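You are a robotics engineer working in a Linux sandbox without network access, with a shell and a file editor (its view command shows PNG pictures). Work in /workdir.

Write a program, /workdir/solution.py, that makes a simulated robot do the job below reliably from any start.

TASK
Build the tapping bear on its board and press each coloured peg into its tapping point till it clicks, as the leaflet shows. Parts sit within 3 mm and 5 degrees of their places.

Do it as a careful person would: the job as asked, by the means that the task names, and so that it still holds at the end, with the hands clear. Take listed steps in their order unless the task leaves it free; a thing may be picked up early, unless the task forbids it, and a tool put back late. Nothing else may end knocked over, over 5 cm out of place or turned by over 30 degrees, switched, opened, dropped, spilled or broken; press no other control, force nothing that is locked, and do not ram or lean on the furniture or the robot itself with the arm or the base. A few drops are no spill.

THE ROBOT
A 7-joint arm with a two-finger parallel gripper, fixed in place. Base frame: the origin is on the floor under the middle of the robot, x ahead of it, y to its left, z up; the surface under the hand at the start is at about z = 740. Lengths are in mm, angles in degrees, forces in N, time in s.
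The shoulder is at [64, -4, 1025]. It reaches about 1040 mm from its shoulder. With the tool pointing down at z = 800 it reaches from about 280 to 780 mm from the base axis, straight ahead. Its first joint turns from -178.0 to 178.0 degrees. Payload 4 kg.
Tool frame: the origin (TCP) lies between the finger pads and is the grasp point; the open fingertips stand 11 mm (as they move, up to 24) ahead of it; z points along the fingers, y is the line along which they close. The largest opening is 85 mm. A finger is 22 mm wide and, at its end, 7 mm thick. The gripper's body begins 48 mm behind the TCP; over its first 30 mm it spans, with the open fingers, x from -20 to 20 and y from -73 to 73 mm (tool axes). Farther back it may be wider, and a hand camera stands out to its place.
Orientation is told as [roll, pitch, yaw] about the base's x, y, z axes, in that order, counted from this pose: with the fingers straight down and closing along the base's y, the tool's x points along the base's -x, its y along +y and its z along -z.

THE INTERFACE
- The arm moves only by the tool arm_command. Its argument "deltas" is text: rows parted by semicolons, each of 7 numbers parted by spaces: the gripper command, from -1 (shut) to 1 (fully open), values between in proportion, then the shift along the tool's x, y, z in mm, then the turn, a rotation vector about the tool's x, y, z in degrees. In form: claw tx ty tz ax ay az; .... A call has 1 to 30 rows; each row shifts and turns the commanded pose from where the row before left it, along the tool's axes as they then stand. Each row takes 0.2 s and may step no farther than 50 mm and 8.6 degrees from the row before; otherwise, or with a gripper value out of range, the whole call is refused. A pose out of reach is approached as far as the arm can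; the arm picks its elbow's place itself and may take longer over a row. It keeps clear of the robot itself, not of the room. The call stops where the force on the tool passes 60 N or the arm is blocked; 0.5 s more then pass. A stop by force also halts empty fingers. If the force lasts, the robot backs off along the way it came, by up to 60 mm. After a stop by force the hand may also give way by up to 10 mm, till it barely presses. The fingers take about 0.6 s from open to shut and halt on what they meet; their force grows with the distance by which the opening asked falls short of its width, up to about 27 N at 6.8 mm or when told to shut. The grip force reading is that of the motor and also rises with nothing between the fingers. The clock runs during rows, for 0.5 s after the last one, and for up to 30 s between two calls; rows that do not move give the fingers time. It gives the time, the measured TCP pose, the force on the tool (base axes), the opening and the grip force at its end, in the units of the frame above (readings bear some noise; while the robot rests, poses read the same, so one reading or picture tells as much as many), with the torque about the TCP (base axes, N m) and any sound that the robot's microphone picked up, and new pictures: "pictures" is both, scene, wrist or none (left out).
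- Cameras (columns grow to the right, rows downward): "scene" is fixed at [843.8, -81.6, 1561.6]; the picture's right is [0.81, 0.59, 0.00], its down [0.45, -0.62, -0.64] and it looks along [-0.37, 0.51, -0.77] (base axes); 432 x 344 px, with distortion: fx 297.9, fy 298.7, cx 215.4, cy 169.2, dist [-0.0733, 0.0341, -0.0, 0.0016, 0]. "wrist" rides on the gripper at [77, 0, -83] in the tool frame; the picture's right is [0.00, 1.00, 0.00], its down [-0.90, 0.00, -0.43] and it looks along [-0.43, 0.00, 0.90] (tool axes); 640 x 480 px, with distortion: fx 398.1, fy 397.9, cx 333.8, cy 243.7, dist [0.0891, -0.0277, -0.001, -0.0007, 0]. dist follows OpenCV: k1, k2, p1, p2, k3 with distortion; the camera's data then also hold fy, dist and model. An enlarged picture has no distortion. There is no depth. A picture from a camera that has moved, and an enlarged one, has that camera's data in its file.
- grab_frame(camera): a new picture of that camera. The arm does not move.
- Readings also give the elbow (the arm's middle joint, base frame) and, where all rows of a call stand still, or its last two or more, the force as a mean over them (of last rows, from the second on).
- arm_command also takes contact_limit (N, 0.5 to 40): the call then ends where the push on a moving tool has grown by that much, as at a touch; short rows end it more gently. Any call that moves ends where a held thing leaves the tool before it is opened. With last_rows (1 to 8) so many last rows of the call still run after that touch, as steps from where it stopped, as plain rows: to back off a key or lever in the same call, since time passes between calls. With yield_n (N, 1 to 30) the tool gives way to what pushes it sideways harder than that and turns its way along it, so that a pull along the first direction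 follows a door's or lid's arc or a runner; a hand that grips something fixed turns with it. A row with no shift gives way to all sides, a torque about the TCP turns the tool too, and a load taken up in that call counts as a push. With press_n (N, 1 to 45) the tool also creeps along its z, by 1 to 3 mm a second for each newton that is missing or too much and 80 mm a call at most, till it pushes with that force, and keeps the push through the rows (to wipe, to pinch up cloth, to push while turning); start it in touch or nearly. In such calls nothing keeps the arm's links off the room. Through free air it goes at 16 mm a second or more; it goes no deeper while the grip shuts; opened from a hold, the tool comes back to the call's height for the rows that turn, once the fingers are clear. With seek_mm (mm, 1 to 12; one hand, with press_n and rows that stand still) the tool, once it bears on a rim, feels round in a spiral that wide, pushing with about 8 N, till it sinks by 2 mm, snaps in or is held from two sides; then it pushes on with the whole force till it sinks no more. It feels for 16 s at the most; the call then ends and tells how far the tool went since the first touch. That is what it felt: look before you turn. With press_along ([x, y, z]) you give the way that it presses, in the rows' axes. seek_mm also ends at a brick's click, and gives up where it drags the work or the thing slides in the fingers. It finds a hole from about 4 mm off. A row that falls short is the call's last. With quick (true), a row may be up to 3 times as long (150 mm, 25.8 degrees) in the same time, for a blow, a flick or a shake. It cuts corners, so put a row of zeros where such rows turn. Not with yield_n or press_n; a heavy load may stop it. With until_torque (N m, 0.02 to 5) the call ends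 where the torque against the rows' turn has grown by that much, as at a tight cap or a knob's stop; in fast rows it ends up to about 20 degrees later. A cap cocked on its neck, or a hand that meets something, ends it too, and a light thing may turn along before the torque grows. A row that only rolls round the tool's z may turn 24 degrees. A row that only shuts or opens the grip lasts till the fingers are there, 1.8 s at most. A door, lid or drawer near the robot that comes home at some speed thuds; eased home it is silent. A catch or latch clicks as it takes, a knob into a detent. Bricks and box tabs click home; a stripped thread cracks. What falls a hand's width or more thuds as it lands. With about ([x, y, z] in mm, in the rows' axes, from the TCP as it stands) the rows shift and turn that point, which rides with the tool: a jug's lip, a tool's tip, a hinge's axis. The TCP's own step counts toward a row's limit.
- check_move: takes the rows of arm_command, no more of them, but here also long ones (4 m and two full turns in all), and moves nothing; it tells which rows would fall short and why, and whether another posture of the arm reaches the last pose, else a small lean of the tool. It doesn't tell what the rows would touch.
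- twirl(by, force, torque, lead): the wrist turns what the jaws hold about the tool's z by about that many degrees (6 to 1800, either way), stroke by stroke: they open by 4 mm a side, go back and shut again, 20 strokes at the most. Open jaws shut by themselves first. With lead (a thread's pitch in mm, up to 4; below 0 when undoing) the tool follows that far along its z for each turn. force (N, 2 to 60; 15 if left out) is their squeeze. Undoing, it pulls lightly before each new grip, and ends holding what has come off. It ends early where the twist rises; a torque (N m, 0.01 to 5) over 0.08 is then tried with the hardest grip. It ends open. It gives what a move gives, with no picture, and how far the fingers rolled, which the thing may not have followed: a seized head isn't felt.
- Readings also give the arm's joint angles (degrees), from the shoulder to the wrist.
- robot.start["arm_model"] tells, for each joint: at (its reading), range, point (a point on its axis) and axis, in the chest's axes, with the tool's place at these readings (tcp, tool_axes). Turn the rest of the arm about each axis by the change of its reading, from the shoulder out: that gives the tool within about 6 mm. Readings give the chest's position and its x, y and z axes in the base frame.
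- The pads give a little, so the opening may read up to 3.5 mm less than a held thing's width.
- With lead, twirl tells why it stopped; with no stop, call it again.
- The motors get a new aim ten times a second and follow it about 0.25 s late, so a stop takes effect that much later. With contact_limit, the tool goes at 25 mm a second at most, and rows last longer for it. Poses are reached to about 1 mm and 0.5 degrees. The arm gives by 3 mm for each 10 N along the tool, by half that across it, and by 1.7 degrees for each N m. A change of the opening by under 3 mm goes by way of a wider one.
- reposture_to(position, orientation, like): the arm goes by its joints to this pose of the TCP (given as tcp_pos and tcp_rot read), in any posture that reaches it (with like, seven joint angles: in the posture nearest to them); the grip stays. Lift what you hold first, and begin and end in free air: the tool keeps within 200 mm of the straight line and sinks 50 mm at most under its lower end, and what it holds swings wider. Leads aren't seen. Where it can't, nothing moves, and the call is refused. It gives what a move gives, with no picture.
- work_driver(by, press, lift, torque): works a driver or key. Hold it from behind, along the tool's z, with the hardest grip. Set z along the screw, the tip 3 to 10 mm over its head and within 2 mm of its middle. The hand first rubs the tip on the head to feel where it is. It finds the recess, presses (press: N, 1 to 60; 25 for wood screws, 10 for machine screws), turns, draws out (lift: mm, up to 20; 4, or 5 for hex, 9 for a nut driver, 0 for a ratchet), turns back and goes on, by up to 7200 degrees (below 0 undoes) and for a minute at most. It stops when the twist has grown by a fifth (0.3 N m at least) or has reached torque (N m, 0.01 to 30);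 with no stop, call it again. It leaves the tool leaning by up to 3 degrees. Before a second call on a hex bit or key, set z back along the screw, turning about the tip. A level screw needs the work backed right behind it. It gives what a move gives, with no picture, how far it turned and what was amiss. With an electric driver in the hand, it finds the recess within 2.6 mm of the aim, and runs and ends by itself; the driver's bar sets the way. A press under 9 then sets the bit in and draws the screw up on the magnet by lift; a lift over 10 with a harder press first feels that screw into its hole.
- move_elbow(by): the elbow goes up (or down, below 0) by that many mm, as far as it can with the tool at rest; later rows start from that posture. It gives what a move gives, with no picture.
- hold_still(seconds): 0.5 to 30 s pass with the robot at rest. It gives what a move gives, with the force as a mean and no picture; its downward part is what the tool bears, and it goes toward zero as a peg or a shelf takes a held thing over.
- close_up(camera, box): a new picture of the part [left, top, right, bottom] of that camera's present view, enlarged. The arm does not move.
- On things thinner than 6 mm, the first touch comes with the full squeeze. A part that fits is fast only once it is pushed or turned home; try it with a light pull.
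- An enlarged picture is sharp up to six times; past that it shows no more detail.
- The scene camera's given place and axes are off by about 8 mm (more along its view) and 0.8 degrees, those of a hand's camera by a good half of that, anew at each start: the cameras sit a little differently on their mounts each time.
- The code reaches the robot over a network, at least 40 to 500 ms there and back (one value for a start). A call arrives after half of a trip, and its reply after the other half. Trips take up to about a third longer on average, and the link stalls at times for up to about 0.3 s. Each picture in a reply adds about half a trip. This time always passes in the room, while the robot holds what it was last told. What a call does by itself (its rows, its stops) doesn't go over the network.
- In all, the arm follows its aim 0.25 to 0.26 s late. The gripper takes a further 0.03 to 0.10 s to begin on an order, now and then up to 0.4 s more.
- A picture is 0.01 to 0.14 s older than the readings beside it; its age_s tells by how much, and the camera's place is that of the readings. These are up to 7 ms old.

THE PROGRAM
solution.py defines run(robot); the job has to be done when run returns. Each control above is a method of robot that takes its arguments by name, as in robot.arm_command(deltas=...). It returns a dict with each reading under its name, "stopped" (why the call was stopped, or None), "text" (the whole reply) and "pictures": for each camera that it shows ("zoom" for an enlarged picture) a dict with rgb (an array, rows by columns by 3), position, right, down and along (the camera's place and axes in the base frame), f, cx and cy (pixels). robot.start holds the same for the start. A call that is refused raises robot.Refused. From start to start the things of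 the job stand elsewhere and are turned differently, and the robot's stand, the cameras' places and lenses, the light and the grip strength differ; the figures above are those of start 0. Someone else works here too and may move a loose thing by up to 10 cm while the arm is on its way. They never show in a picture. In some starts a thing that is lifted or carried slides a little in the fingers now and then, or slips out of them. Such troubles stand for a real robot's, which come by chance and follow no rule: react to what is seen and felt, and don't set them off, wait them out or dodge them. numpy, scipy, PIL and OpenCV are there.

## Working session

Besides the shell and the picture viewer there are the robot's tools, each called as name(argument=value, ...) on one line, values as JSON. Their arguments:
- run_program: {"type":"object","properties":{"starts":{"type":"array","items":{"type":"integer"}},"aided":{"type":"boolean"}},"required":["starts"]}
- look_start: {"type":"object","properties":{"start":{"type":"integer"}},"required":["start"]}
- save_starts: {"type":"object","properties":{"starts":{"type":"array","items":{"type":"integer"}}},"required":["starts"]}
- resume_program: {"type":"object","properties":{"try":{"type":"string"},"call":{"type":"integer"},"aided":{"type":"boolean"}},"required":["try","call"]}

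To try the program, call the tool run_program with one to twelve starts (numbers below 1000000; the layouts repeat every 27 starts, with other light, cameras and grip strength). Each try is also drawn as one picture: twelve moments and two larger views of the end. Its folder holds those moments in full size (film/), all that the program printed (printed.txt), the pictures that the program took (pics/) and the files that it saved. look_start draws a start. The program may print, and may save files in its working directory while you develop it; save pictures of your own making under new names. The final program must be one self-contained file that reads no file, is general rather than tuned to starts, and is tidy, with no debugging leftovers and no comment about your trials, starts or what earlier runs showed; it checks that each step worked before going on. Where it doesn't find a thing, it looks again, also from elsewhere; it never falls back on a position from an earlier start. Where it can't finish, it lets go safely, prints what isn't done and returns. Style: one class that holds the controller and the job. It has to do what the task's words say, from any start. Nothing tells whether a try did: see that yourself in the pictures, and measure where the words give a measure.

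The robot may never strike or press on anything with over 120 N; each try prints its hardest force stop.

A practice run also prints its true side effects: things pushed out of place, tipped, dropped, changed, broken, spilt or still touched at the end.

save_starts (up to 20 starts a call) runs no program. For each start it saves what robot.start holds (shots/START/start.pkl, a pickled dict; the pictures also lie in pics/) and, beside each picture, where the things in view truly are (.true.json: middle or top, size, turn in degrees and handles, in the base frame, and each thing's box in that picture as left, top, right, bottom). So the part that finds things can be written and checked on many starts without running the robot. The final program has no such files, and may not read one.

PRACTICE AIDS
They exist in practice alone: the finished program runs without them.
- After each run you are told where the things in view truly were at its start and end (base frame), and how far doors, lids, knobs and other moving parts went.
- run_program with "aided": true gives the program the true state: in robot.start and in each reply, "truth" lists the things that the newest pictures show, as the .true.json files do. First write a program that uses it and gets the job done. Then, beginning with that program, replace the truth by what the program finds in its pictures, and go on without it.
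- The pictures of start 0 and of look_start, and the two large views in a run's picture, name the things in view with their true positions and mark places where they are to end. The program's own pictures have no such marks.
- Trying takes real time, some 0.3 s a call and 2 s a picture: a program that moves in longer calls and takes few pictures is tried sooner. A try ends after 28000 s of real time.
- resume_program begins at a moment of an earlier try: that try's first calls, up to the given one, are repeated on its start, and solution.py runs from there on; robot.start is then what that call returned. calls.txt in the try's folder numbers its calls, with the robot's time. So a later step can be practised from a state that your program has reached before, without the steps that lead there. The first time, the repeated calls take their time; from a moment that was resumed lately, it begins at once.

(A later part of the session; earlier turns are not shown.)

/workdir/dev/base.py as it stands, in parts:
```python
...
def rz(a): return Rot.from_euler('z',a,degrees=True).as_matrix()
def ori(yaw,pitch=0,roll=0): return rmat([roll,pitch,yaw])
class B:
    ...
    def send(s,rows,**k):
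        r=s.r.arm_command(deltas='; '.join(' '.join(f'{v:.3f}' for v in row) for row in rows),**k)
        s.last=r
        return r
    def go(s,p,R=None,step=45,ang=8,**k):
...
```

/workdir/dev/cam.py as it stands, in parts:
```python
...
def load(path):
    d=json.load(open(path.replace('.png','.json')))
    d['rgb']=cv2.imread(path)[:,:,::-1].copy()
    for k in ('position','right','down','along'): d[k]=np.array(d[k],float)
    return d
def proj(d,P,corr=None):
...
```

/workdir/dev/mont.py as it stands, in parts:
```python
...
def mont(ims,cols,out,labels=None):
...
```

View /workdir/dev/m1.png

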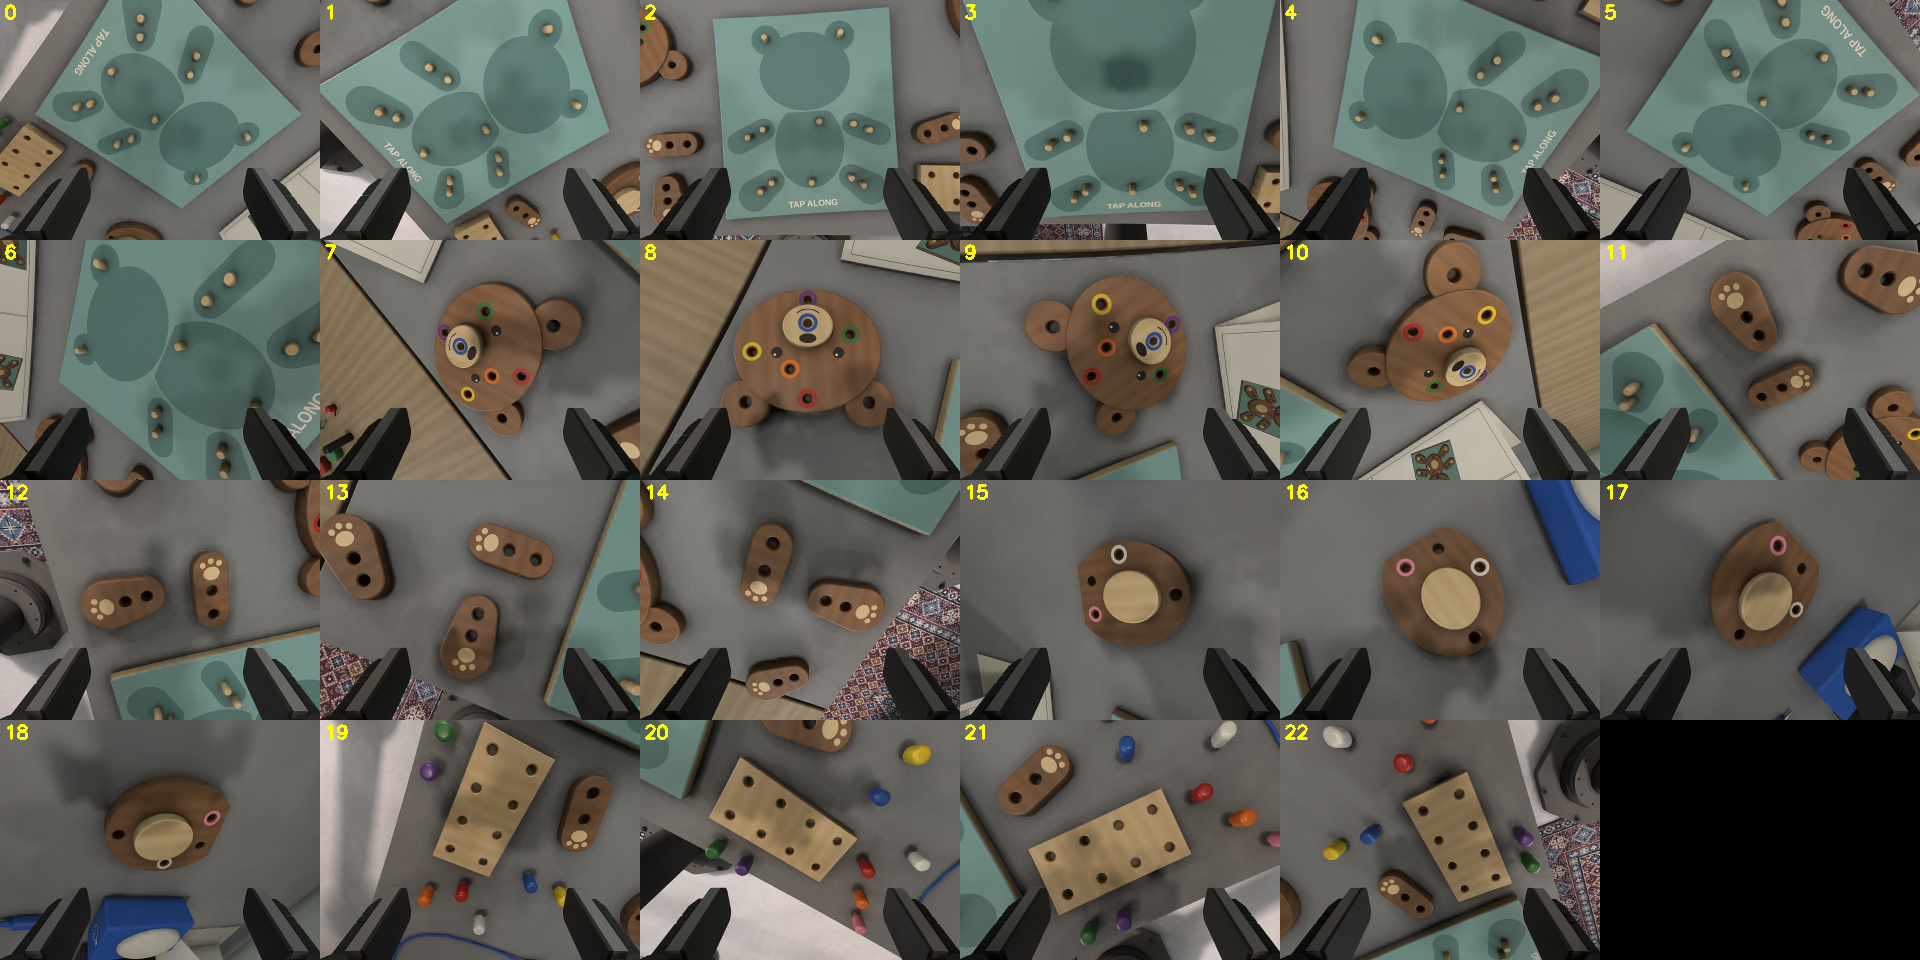

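```bash
cd /workdir; cat > dev/ba.py <<'E'
import sys,pickle;sys.path.insert(0,'dev')
from cam import *; from mont import *
from scipy.optimize import least_squares
L=pickle.load(open('runs/006_start0/log.pkl','rb'))
COL=dict(brown=(130,90,62),grey=(115,115,112),cream=(190,160,110),teal=(112,146,136),dteal=(85,115,106),dark=(40,28,20),black=(48,48,45),
 red=(135,30,30),orange=(195,100,45),yellow=(195,160,45),green=(42,92,45),blue=(50,78,140),purple=(88,52,110),pink=(185,105,120),white=(185,180,170))
def ell(cx,cy,z,a,b,n,t0=0,t1=360,rot=0):
    t=np.radians(t0+(t1-t0)*(np.arange(n)+.5)/n)
    c,s=np.cos(np.radians(rot)),np.sin(np.radians(rot))
    M=np.array([[c,s],[-s,c]])
    p=np.stack([a*np.cos(t),b*np.sin(t)],1)@M+[cx,cy]; N=np.stack([b*np.cos(t),a*np.sin(t)],1)@M;N/=np.linalg.norm(N,axis=1)[:,None]
    return np.c_[p,np.full(n,z)],np.c_[N,np.zeros(n)]
def seg(a,b,z,n):
    a=np.array(a,float);b=np.array(b,float);t=(np.arange(n)+.5)/n
    d=(b-a)/np.linalg.norm(b-a)
    return np.c_[a+t[:,None]*(b-a),np.full(n,z)],np.tile([d[1],-d[0],0],(n,1))
def mir(pn): return pn[0]*[-1,1,1],pn[1]*[-1,1,1]
P=dict(bw=138,bh=158,hy=69,ha=72.5,hb=62.5,ex=59,ey=121,er=22.5,by=-52,ba=55.5,bb=68,bt=4,
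 aix=72.5,aiy=-21.5,aox=112.5,aoy=-40,ar=18.5,lix=62,liy=-105,lir=18.5,dz=28,dr=4.3)
D0=[(-59,121),(59,121),(18,-14),(0,-108),(70,-21),(94,-32),(-70,-21),(-94,-32),(62,-104),(80,-116.5),(-62,-104),(-80,-116.5)]
for i,d in enumerate(D0): P[f'dx{i}'],P[f'dy{i}']=d
RG=dict(red=(0,43.5),orange=(17,14.5),yellow=(55,-2.5),green=(-43,-20.5),purple=(0,-58.5),blue=(0,-30.5),pink=(-19.5,44.5),white=(42.5,4))
for k,v in RG.items(): P[k+'x'],P[k+'y']=v
P.update(Hy=-6.5,Ha=72,Hb=62,Hz=16,Ex=59,Ey=46.5,Er=22,Ez=14,Eoy=46.5,Eox=59,hr=6,ro=9.3,ri=5.8,Mz=28,My=-28,Ma=24,Mb=21,Mz2=27.5,Ix=30.5,Iy=-1.5,Ir=5.5,Ny=-14,Na=8,Nb=4.7,
 Ba=55,Bb=68,By=7.5,Bt=60.5,Yy=-6,Ya=26,Yb=30,Yz=27.5,B1x=18.5,B1y=44,B2x=0,B2y=-49.5,
 Aa=22,Ar=18,A1=-24.5,A2=2,Ap=20,Apa=6.7,Apb=8.3,At1=32,At2=29,Aty=8.2,Atr=3,
 L1=-22,L2=0,Lp=18,Lt1=30,Lt2=27,Lc=-22,Lr=18,Lf=16,Lfa=24,Lfb=25,ka=70,kb=35,kx=17.5,kx2=52.5,ky=17.5,kr=5.5)
def model(name,p):
    F=[]
    def add(pn,a,b): F.append((pn[0],pn[1],a,b))
    if name=='board':
        w,h=p['bw'],p['bh']
        C=[(-w,-h),(w,-h),(w,h),(-w,h)]
        for i in range(4): add(seg(C[i],C[(i+1)%4],14,30),'teal','out')
        add(ell(0,p['hy'],14,p['ha'],p['hb'],40,160,380),'dteal','teal');add(ell(0,p['hy'],14,p['ha'],p['hb'],10,68,112),'dteal','teal')
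        add(ell(0,p['by'],14,p['ba'],p['bb'],40,135,405),'dteal','teal')
        add(seg((30,p['bt']),(-30,p['bt']),14,8),'dteal','teal')
        ang=np.degrees(np.arctan2(p['aoy']-p['aiy'],p['aox']-p['aix']))
        for pn in (ell(p['ex'],p['ey'],14,p['er'],p['er'],14,-70,160),ell(p['aix'],p['aiy'],14,p['ar'],p['ar'],12,90,270,ang),ell(p['aox'],p['aoy'],14,p['ar'],p['ar'],12,-90,90,ang),ell(p['lix'],p['liy'],14,p['lir'],p['lir'],12,100,260,-35)):
            add(pn,'dteal','teal');add(mir(pn),'dteal','teal')
        for i in range(12): add(ell(p[f'dx{i}'],p[f'dy{i}'],p['dz'],p['dr'],p['dr'],12),'cream','far')
    if name=='head':
        add(ell(0,p['Hy'],p['Hz'],p['Ha'],p['Hb'],40,160,380),'brown','out');add(ell(0,p['Hy'],p['Hz'],p['Ha'],p['Hb'],10,68,112),'brown','out')
        for pn,a,b in ((ell(p['Eox'],p['Eoy'],p['Ez'],p['Er'],p['Er'],14,-70,160),'brown','out'),(ell(p['Ex'],p['Ey'],p['Ez'],p['hr'],p['hr'],14),'dark','brown'),(ell(p['Ix'],p['Iy'],16,p['Ir'],p['Ir'],12),'black','brown')):
            add(pn,a,b);add(mir(pn),a,b)
        for k in list(RG)[:6]:
            z=p['Mz'] if k=='blue' else 16
            add(ell(p[k+'x'],p[k+'y'],z,p['ro'],p['ro'],20),k,'cream' if k=='blue' else 'brown')
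            add(ell(p[k+'x'],p[k+'y'],z,p['ri'],p['ri'],12),'cream' if k=='blue' else 'dark',k)
        add(ell(0,p['Ny'],p['Mz'],p['Na'],p['Nb'],14),'black','cream')
        add(ell(0,p['My'],p['Mz2'],p['Ma'],p['Mb'],30),'cream','far')
    if name=='body':
        add(ell(0,p['By'],p['Hz'],p['Ba'],p['Bb'],50,135,405),'brown','out');add(seg((30,p['Bt']),(-30,p['Bt']),p['Hz'],10),'brown','out')
        for k in list(RG)[6:]:
            add(ell(p[k+'x'],p[k+'y'],16,p['ro'],p['ro'],20),k,'brown');add(ell(p[k+'x'],p[k+'y'],16,p['ri'],p['ri'],12),'dark',k)
        for k in ('B1','B2'): add(ell(p[k+'x'],p[k+'y'],16,p['hr'],p['hr'],14),'dark','brown')
        add(ell(0,p['Yy'],p['Yz'],p['Ya'],p['Yb'],40),'cream','far')
    if name in('arm','leg'):
        k=name[0].upper()
        for h in '12': add(ell(p[k+h],0,16,p['hr'],p['hr'],14),'dark','brown')
        add(ell(p[k+'p'],0,16,p['Apa'],p['Apb'],16),'cream','brown')
        for x,y in ((p[k+'t1'],0),(p[k+'t2'],p['Aty']),(p[k+'t2'],-p['Aty'])): add(ell(x,y,16,p['Atr'],p['Atr'],8),'cream','brown')
        if name=='arm':
            a,r=p['Aa'],p['Ar']
            for pn in (ell(a,0,p['Hz'],r,r,12,-90,90),ell(-a,0,p['Hz'],r,r,12,90,270),seg((-a,-r),(a,-r),p['Hz'],10),seg((a,r),(-a,r),p['Hz'],10)): add(pn,'brown','out')
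        else:
            for pn in (ell(p['Lf'],0,p['Hz'],p['Lfa'],p['Lfb'],16,-90,90),ell(p['Lc'],0,p['Hz'],p['Lr'],p['Lr'],12,100,260),seg((p['Lc']-2,-p['Lr']),(p['Lf']-2,-p['Lfb']),p['Hz'],10),seg((p['Lf']-2,p['Lfb']),(p['Lc']-2,p['Lr']),p['Hz'],10)): add(pn,'brown','out')
    if name=='block':
        w,h=p['ka'],p['kb'];C=[(-w,-h),(w,-h),(w,h),(-w,h)]
        for i in range(4): add(seg(C[i],C[(i+1)%4],16,12),'cream','out')
        for x in (-p['kx2'],-p['kx'],p['kx'],p['kx2']):
            for y in (-p['ky'],p['ky']): add(ell(x,y,16,p['kr'],p['kr'],12),'dark','cream')
    return F
OBJ=dict(board=('board',476,464,-41),head=('head',343,730,158),body=('body',788,384,-30),arm1=('arm',291,578,138),leg1=('leg',228,519,-128),leg2=('leg',157,625,91),arm2=('arm',608,299,-26),block=('block',569,209,-45))
for k,v in OBJ.items(): P[k+'_x'],P[k+'_y'],P[k+'_a']=v[1:]
for i in range(6): P[f'c{i}']=0
P['z']=740
SEE=dict(board=['board'],head=['head'],body=['body'],limb=['arm1','leg1','leg2'],block=['block','arm2'])
def world(o,p):
    F=model(OBJ[o][0],p);R=Rot.from_euler('z',p[o+'_a'],degrees=True).as_matrix()
    return np.vstack([f[0] for f in F])@R.T+[p[o+'_x'],p[o+'_y'],p['z']],np.vstack([f[1] for f in F])@R.T,F
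def corr(p): return np.array([p[f'c{i}'] for i in range(6)])
def match(d,X,N,F,c,rad):
    ins=np.array([COL[f[2]] for f in F for _ in f[0]],float);far=np.array([f[3] in('out','far') for f in F for _ in f[0]])
    out=np.array([COL[{'out':'grey','far':'brown' if len(F[0][0])!=30 else 'dteal'}.get(f[3],f[3])] for f in F for _ in f[0]],float)
    u=proj(d,X,c);t=proj(d,X+np.cross([0,0,1],N)*.1,c)-u;n=np.c_[t[:,1],-t[:,0]];n/=np.linalg.norm(n,axis=1)[:,None]
    n*=np.sign(((proj(d,X+N*.1,c)-u)*n).sum(1))[:,None]
    s=np.arange(-rad-1,rad+1.01,.5)
    q=(u[:,None]+s[None,:,None]*n[:,None]).astype(np.float32)
    im=cv2.GaussianBlur(d['rgb'].astype(np.float32),(0,0),.6)
    pr=cv2.remap(im,q[...,0],q[...,1],cv2.INTER_CUBIC)
    e=(ins-out);en=np.linalg.norm(e,axis=1);e/=en[:,None]
    g=((pr[:,:-2]-pr[:,2:])*e[:,None]).sum(2)
    k=g[:,1:-1].argmax(1)+1;i=np.arange(len(k));a,b,cc=g[i,k-1],g[i,k],g[i,k+1]
    off=s[k+1]+.5*np.clip(.5*(a-cc)/np.minimum(a-2*b+cc,-1e-6),-1,1)
    ok=(b>.1*en)&(b>=a)&(b>=cc)&(u[:,0]>8)&(u[:,0]<632)&(u[:,1]>8)&(u[:,1]<472)&~((u[:,1]>325)&((u[:,0]<195)|(u[:,0]>475)))
    ok&=~far|(((X-d['position'])*N).sum(1)>0)
    return u+off[:,None]*n,n,ok
def solve(free,rad,p,sc):
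    M=[]
    W={o:world(o,p) for o in OBJ}
    for nm,r in L:
        d=r['pictures']['wrist']
        for o in SEE[nm]: M.append((d,o,*match(d,*W[o],corr(p),rad)))
    p0=dict(p)
    def res(x,split=False):
        q=dict(p);q.update(zip(free,x));W={o:world(o,q)[0] for o in OBJ}
        r=[((proj(d,W[o][ok],corr(q))-u[ok])*n[ok]).sum(1) for d,o,u,n,ok in M]
        if split: return r
        return np.concatenate(r+[np.array([(q[k]-P[k])*.3 for k in free])])
    s=least_squares(res,[p[k] for k in free],loss='cauchy',f_scale=sc,max_nfev=12)
    p=dict(p);p.update(zip(free,s.x))
    print(rad,np.round(corr(p),2),round(p['z'],2),[round(float(np.median(abs(r))),2) for r in res(s.x,True) if len(r)])
    return p
if __name__=='__main__':
    p=dict(P);cam=[f'c{i}' for i in range(6)];pose=[k for k in P if '_' in k]
    for rad in (10,7,5): p=solve(cam,rad,p,rad/3)
    for rad in (4,3): p=solve(cam+pose,rad,p,rad/4)
    for rad in (4,3,2,2): p=solve([k for k in P if k not in('z','bw','bh')],rad,p,rad/6)
    print({k:round(float(v),2) for k,v in p.items()})
    pickle.dump(p,open('dev/p.pkl','wb'))
    ims=[]
    for i in (2,8,13,16):
        nm,r=L[i];d=r['pictures']['wrist'];im=cv2.resize(d['rgb'][:,:,::-1],None,fx=1.5,fy=1.5)
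        for o in SEE[nm]:
            for u in proj(d,world(o,p)[0],corr(p)): cv2.circle(im,tuple(np.round((u*1.5+.25)*16).astype(int).tolist()),12,(0,255,255),-1,cv2.LINE_AA,4)
        ims.append(im)
    mont(ims,2,'dev/m1.png')
E
time python3 dev/ba.py
```

```text
10 [ 0.23 -2.31  4.85  0.37 -0.1  -0.07] 740 [0.85, 1.15, 1.21, 1.31, 1.12, 0.88, 1.1, 1.79, 1.86, 1.76, 1.65, 1.66, 1.49, 1.92, 1.21, 2.28, 0.86, 2.63, 2.1, 0.99, 2.38, 1.88, 1.23, 1.2, 1.24, 1.25, 2.22, 1.43, 1.58, 1.24, 1.79, 1.06, 2.26, 1.61]
7 [ 0.4  -2.78  5.55  0.32 -0.13 -0.06] 740 [0.84, 0.82, 0.71, 0.7, 0.76, 0.87, 0.78, 0.98, 1.05, 1.02, 1.31, 0.51, 1.71, 2.33, 0.63, 1.57, 0.72, 1.59, 1.47, 0.52, 1.87, 1.31, 0.73, 1.24, 0.84, 0.8, 2.17, 0.93, 2.34, 1.33, 2.02, 0.98, 2.2, 0.7]
5 [ 0.39 -2.82  5.52  0.31 -0.13 -0.07] 740 [0.81, 0.81, 0.72, 0.7, 0.74, 0.87, 0.81, 0.84, 0.93, 0.88, 1.25, 0.5, 1.69, 2.45, 0.62, 1.52, 0.72, 1.51, 1.42, 0.49, 1.89, 1.22, 0.74, 1.21, 0.89, 0.8, 1.97, 0.9, 1.61, 1.44, 1.9, 0.99, 2.13, 0.64]
4 [ 0.19 -2.42  5.05  0.36 -0.06 -0.2 ] 740 [0.56, 0.63, 0.6, 0.73, 0.6, 0.53, 0.57, 0.8, 0.63, 0.62, 0.75, 0.35, 0.67, 0.57, 0.38, 0.53, 0.6, 0.62, 0.61, 0.38, 0.66, 0.63, 1.0, 0.7, 0.4, 0.61, 0.81, 0.65, 1.54, 0.46, 1.21, 0.62, 1.25, 0.33]
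3 [ 0.2  -2.43  5.06  0.36 -0.06 -0.2 ] 740 [0.56, 0.62, 0.59, 0.71, 0.59, 0.52, 0.53, 0.7, 0.58, 0.6, 0.62, 0.36, 0.59, 0.63, 0.37, 0.42, 0.58, 0.39, 0.57, 0.41, 0.55, 0.53, 0.89, 0.53, 0.39, 0.45, 0.86, 0.57, 1.09, 0.41, 1.18, 0.54, 0.76, 0.33]
4 [ 0.33 -2.49  5.65  0.36 -0.1  -0.08] 740 [0.18, 0.19, 0.21, 0.32, 0.12, 0.21, 0.28, 0.36, 0.2, 0.2, 0.24, 0.2, 0.41, 0.37, 0.29, 0.32, 0.43, 0.27, 0.38, 0.46, 0.43, 0.34, 0.57, 0.23, 0.32, 0.27, 0.24, 0.36, 0.49, 0.29, 0.27, 0.31, 0.44, 0.32]
3 [ 0.31 -2.47  5.63  0.36 -0.09 -0.09] 740 [0.16, 0.17, 0.18, 0.31, 0.11, 0.21, 0.29, 0.35, 0.17, 0.15, 0.21, 0.22, 0.45, 0.3, 0.29, 0.34, 0.41, 0.25, 0.39, 0.43, 0.39, 0.33, 0.62, 0.19, 0.32, 0.27, 0.3, 0.35, 0.58, 0.24, 0.33, 0.3, 0.64, 0.3]
2 [ 0.32 -2.48  5.59  0.36 -0.09 -0.09] 740 [0.16, 0.15, 0.16, 0.31, 0.11, 0.2, 0.29, 0.31, 0.15, 0.16, 0.19, 0.19, 0.37, 0.29, 0.25, 0.31, 0.33, 0.18, 0.34, 0.44, 0.43, 0.35, 0.61, 0.17, 0.33, 0.22, 0.24, 0.31, 0.53, 0.18, 0.36, 0.27, 0.55, 0.33]
2 [ 0.32 -2.48  5.59  0.36 -0.09 -0.09] 740 [0.16, 0.15, 0.17, 0.32, 0.11, 0.19, 0.3, 0.3, 0.16, 0.16, 0.19, 0.18, 0.35, 0.3, 0.23, 0.3, 0.3, 0.16, 0.32, 0.39, 0.42, 0.36, 0.63, 0.17, 0.32, 0.21, 0.26, 0.31, 0.48, 0.18, 0.36, 0.26, 0.5, 0.35]
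{'bw': 138.0, 'bh': 158.0, 'hy': 68.64, 'ha': 72.49, 'hb': 62.29, 'ex': 58.36, 'ey': 120.98, 'er': 23.09, 'by': -50.15, 'ba': 55.38, 'bb': 68.24, 'bt': 4.29, 'aix': 72.49, 'aiy': -20.61, 'aox': 112.67, 'aoy': -39.27, 'ar': 18.03, 'lix': 62.94, 'liy': -103.8, 'lir': 19.15, 'dz': 27.76, 'dr': 4.21, 'dx0': -58.42, 'dy0': 120.74, 'dx1': 58.19, 'dy1': 120.79, 'dx2': 17.85, 'dy2': -13.03, 'dx3': -0.36, 'dy3': -106.47, 'dx4': 70.41, 'dy4': -19.94, 'dx5': 94.2, 'dy5': -30.97, 'dx6': -70.86, 'dy6': -19.92, 'dx7': -94.65, 'dy7': -30.99, 'dx8': 61.48, 'dy8': -103.25, 'dx9': 79.03, 'dy9': -115.36, 'dx10': -62.17, 'dy10': -103.11, 'dx11': -79.59, 'dy11': -115.09, 'redx': -0.12, 'redy': 42.89, 'orangex': 17.08, 'orangey': 14.59, 'yellowx': 54.5, 'yellowy': -2.58, 'greenx': -42.46, 'greeny': -20.78, 'purplex': -0.06, 'purpley': -57.55, 'bluex': -0.04, 'bluey': -27.83, 'pinkx': -20.15, 'pinky': 44.54, 'whitex': 42.63, 'whitey': 5.33, 'Hy': -6.32, 'Ha': 72.31, 'Hb': 62.44, 'Hz': 15.07, 'Ex': 58.5, 'Ey': 45.94, 'Er': 23.12, 'Ez': 12.57, 'Eoy': 45.85, 'Eox': 58.67, 'hr': 5.39, 'ro': 9.25, 'ri': 5.69, 'Mz': 28.22, 'My': -25.75, 'Ma': 23.82, 'Mb': 20.8, 'Mz2': 26.98, 'Ix': 30.35, 'Iy': -1.63, 'Ir': 5.55, 'Ny': -12.65, 'Na': 7.98, 'Nb': 4.66, 'Ba': 56.11, 'Bb': 68.69, 'By': 6.91, 'Bt': 62.03, 'Yy': -7.14, 'Ya': 25.92, 'Yb': 29.91, 'Yz': 27.1, 'B1x': 17.38, 'B1y': 43.53, 'B2x': -0.84, 'B2y': -49.7, 'Aa': 21.95, 'Ar': 18.06, 'A1': -24.01, 'A2': 2.15, 'Ap': 20.34, 'Apa': 6.65, 'Apb': 8.17, 'At1': 32.39, 'At2': 29.32, 'Aty': 8.08, 'Atr': 2.87, 'L1': -21.88, 'L2': -0.85, 'Lp': 17.86, 'Lt1': 29.88, 'Lt2': 26.86, 'Lc': -21.49, 'Lr': 18.22, 'Lf': 17.05, 'Lfa': 23.52, 'Lfb': 24.05, 'ka': 70.19, 'kb': 35.02, 'kx': 18.09, 'kx2': 54.05, 'ky': 19.68, 'kr': 5.01, 'board_x': 475.11, 'board_y': 462.63, 'board_a':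 -41.14, 'head_x': 343.12, 'head_y': 729.52, 'head_a': 157.89, 'body_x': 787.92, 'body_y': 383.17, 'body_a': -30.53, 'arm1_x': 291.34, 'arm1_y': 577.82, 'arm1_a': 137.72, 'leg1_x': 227.54, 'leg1_y': 518.03, 'leg1_a': -127.99, 'leg2_x': 156.48, 'leg2_y': 624.21, 'leg2_a': 91.68, 'arm2_x': 607.74, 'arm2_y': 299.32, 'arm2_a': -25.1, 'block_x': 568.53, 'block_y': 207.96, 'block_a': -45.0, 'c0': 0.32, 'c1': -2.48, 'c2': 5.59, 'c3': 0.36, 'c4': -0.09, 'c5': -0.09, 'z': 740.0}
real	1m41.076s
user	1m51.976s
sys	0m3.124s
```

View /workdir/dev/m1.png

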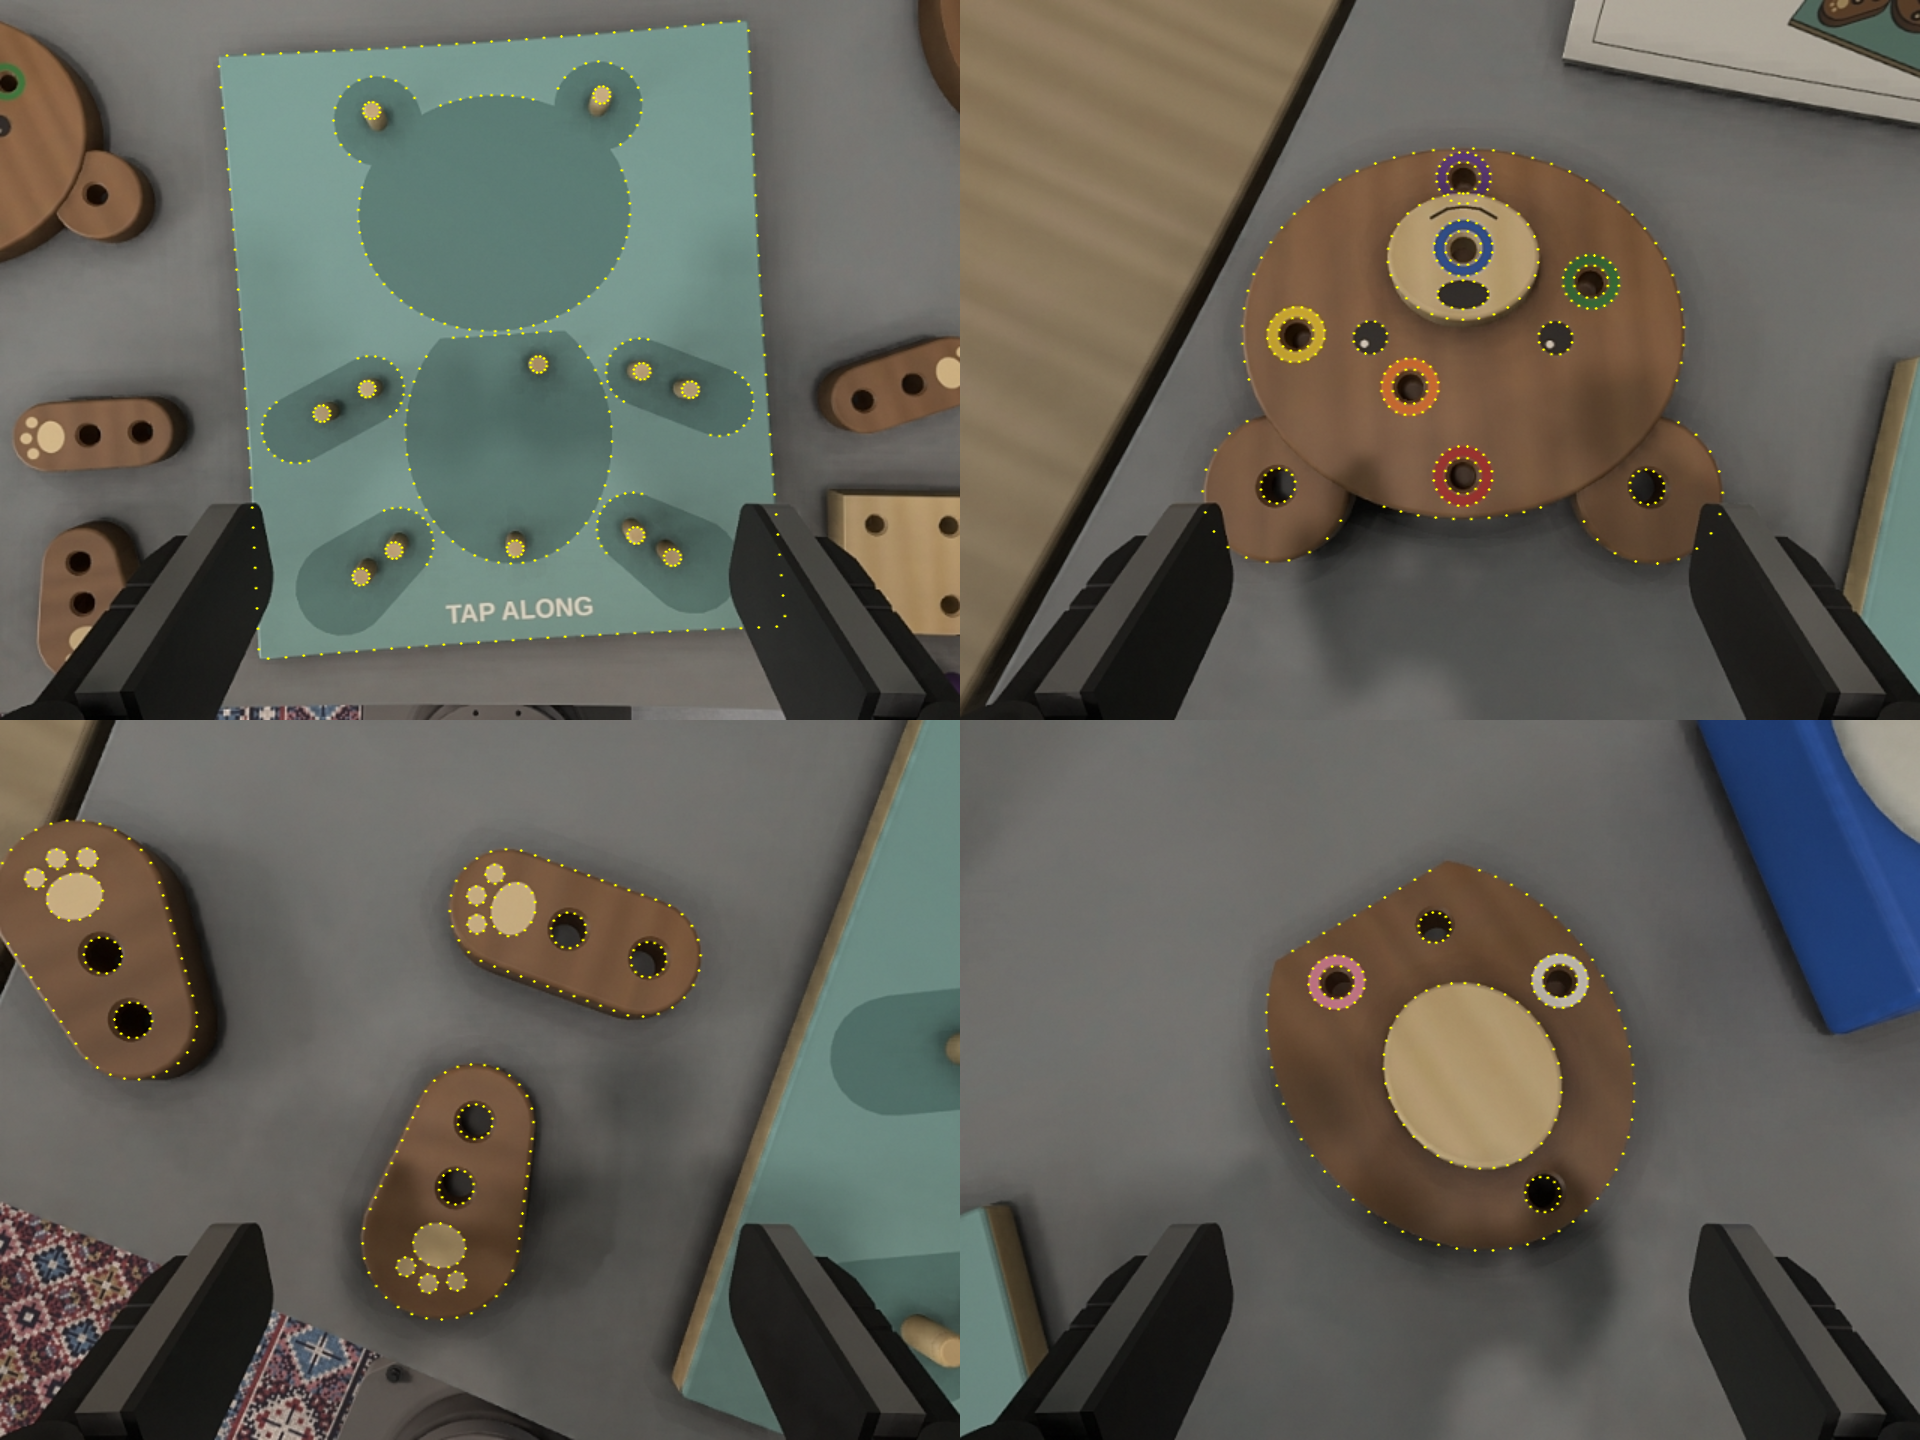

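```bash
cd /workdir; cat dev/base.py > solution.py; cat >> solution.py <<'E'
def lean(yaw,az,t):
    a=np.radians(az)
    return Rot.from_rotvec(np.array([np.sin(a),-np.cos(a),0])*t,degrees=True).as_matrix()@ori(yaw)
import builtins
def print(*a):
    if isinstance(a[0],str) and a[0].startswith('time'): builtins.print(a[0][-300:])
def run(robot):
    b=B(robot)
    log=[]
    T=[t for t in robot.start['truth'] if t['name']=='bear board'][0]
    c=np.array(T['centre']);ya=T['yaw'];az=ya+90
    def W(x,y): return c+rz(ya)@[x,y,0]
    def view(name,T,dist,yaw,az,t):
        R=lean(yaw,az,t)
        along=R@np.array([-0.38,0,0.925])
        b.go(np.array(T)-dist*along-R@np.array([77,0,-83.]),R)
        r=b.send([[b.g,0,0,0,0,0,0]]*1,pictures='wrist')
        log.append((name,r))
    view('board',W(0,-10),330,az-40,az,10)
    view('board',W(0,-10),260,az-130,az,5)
    view('board',W(0,-10),260,az-280,az,10)
    view('board',W(0,-10),380,az-180,az,22)
    view('left',W(-300,-20),390,az-180,az,22)
    view('right',W(300,0),400,az-180,az,22)
    view('far',W(300,160),330,az-180,az,32)
    view('leaflet',W(0,230),400,az-180,az,40)
    pickle.dump((robot.start,log),open('log.pkl','wb'))
E
```

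```text
(no output)
```

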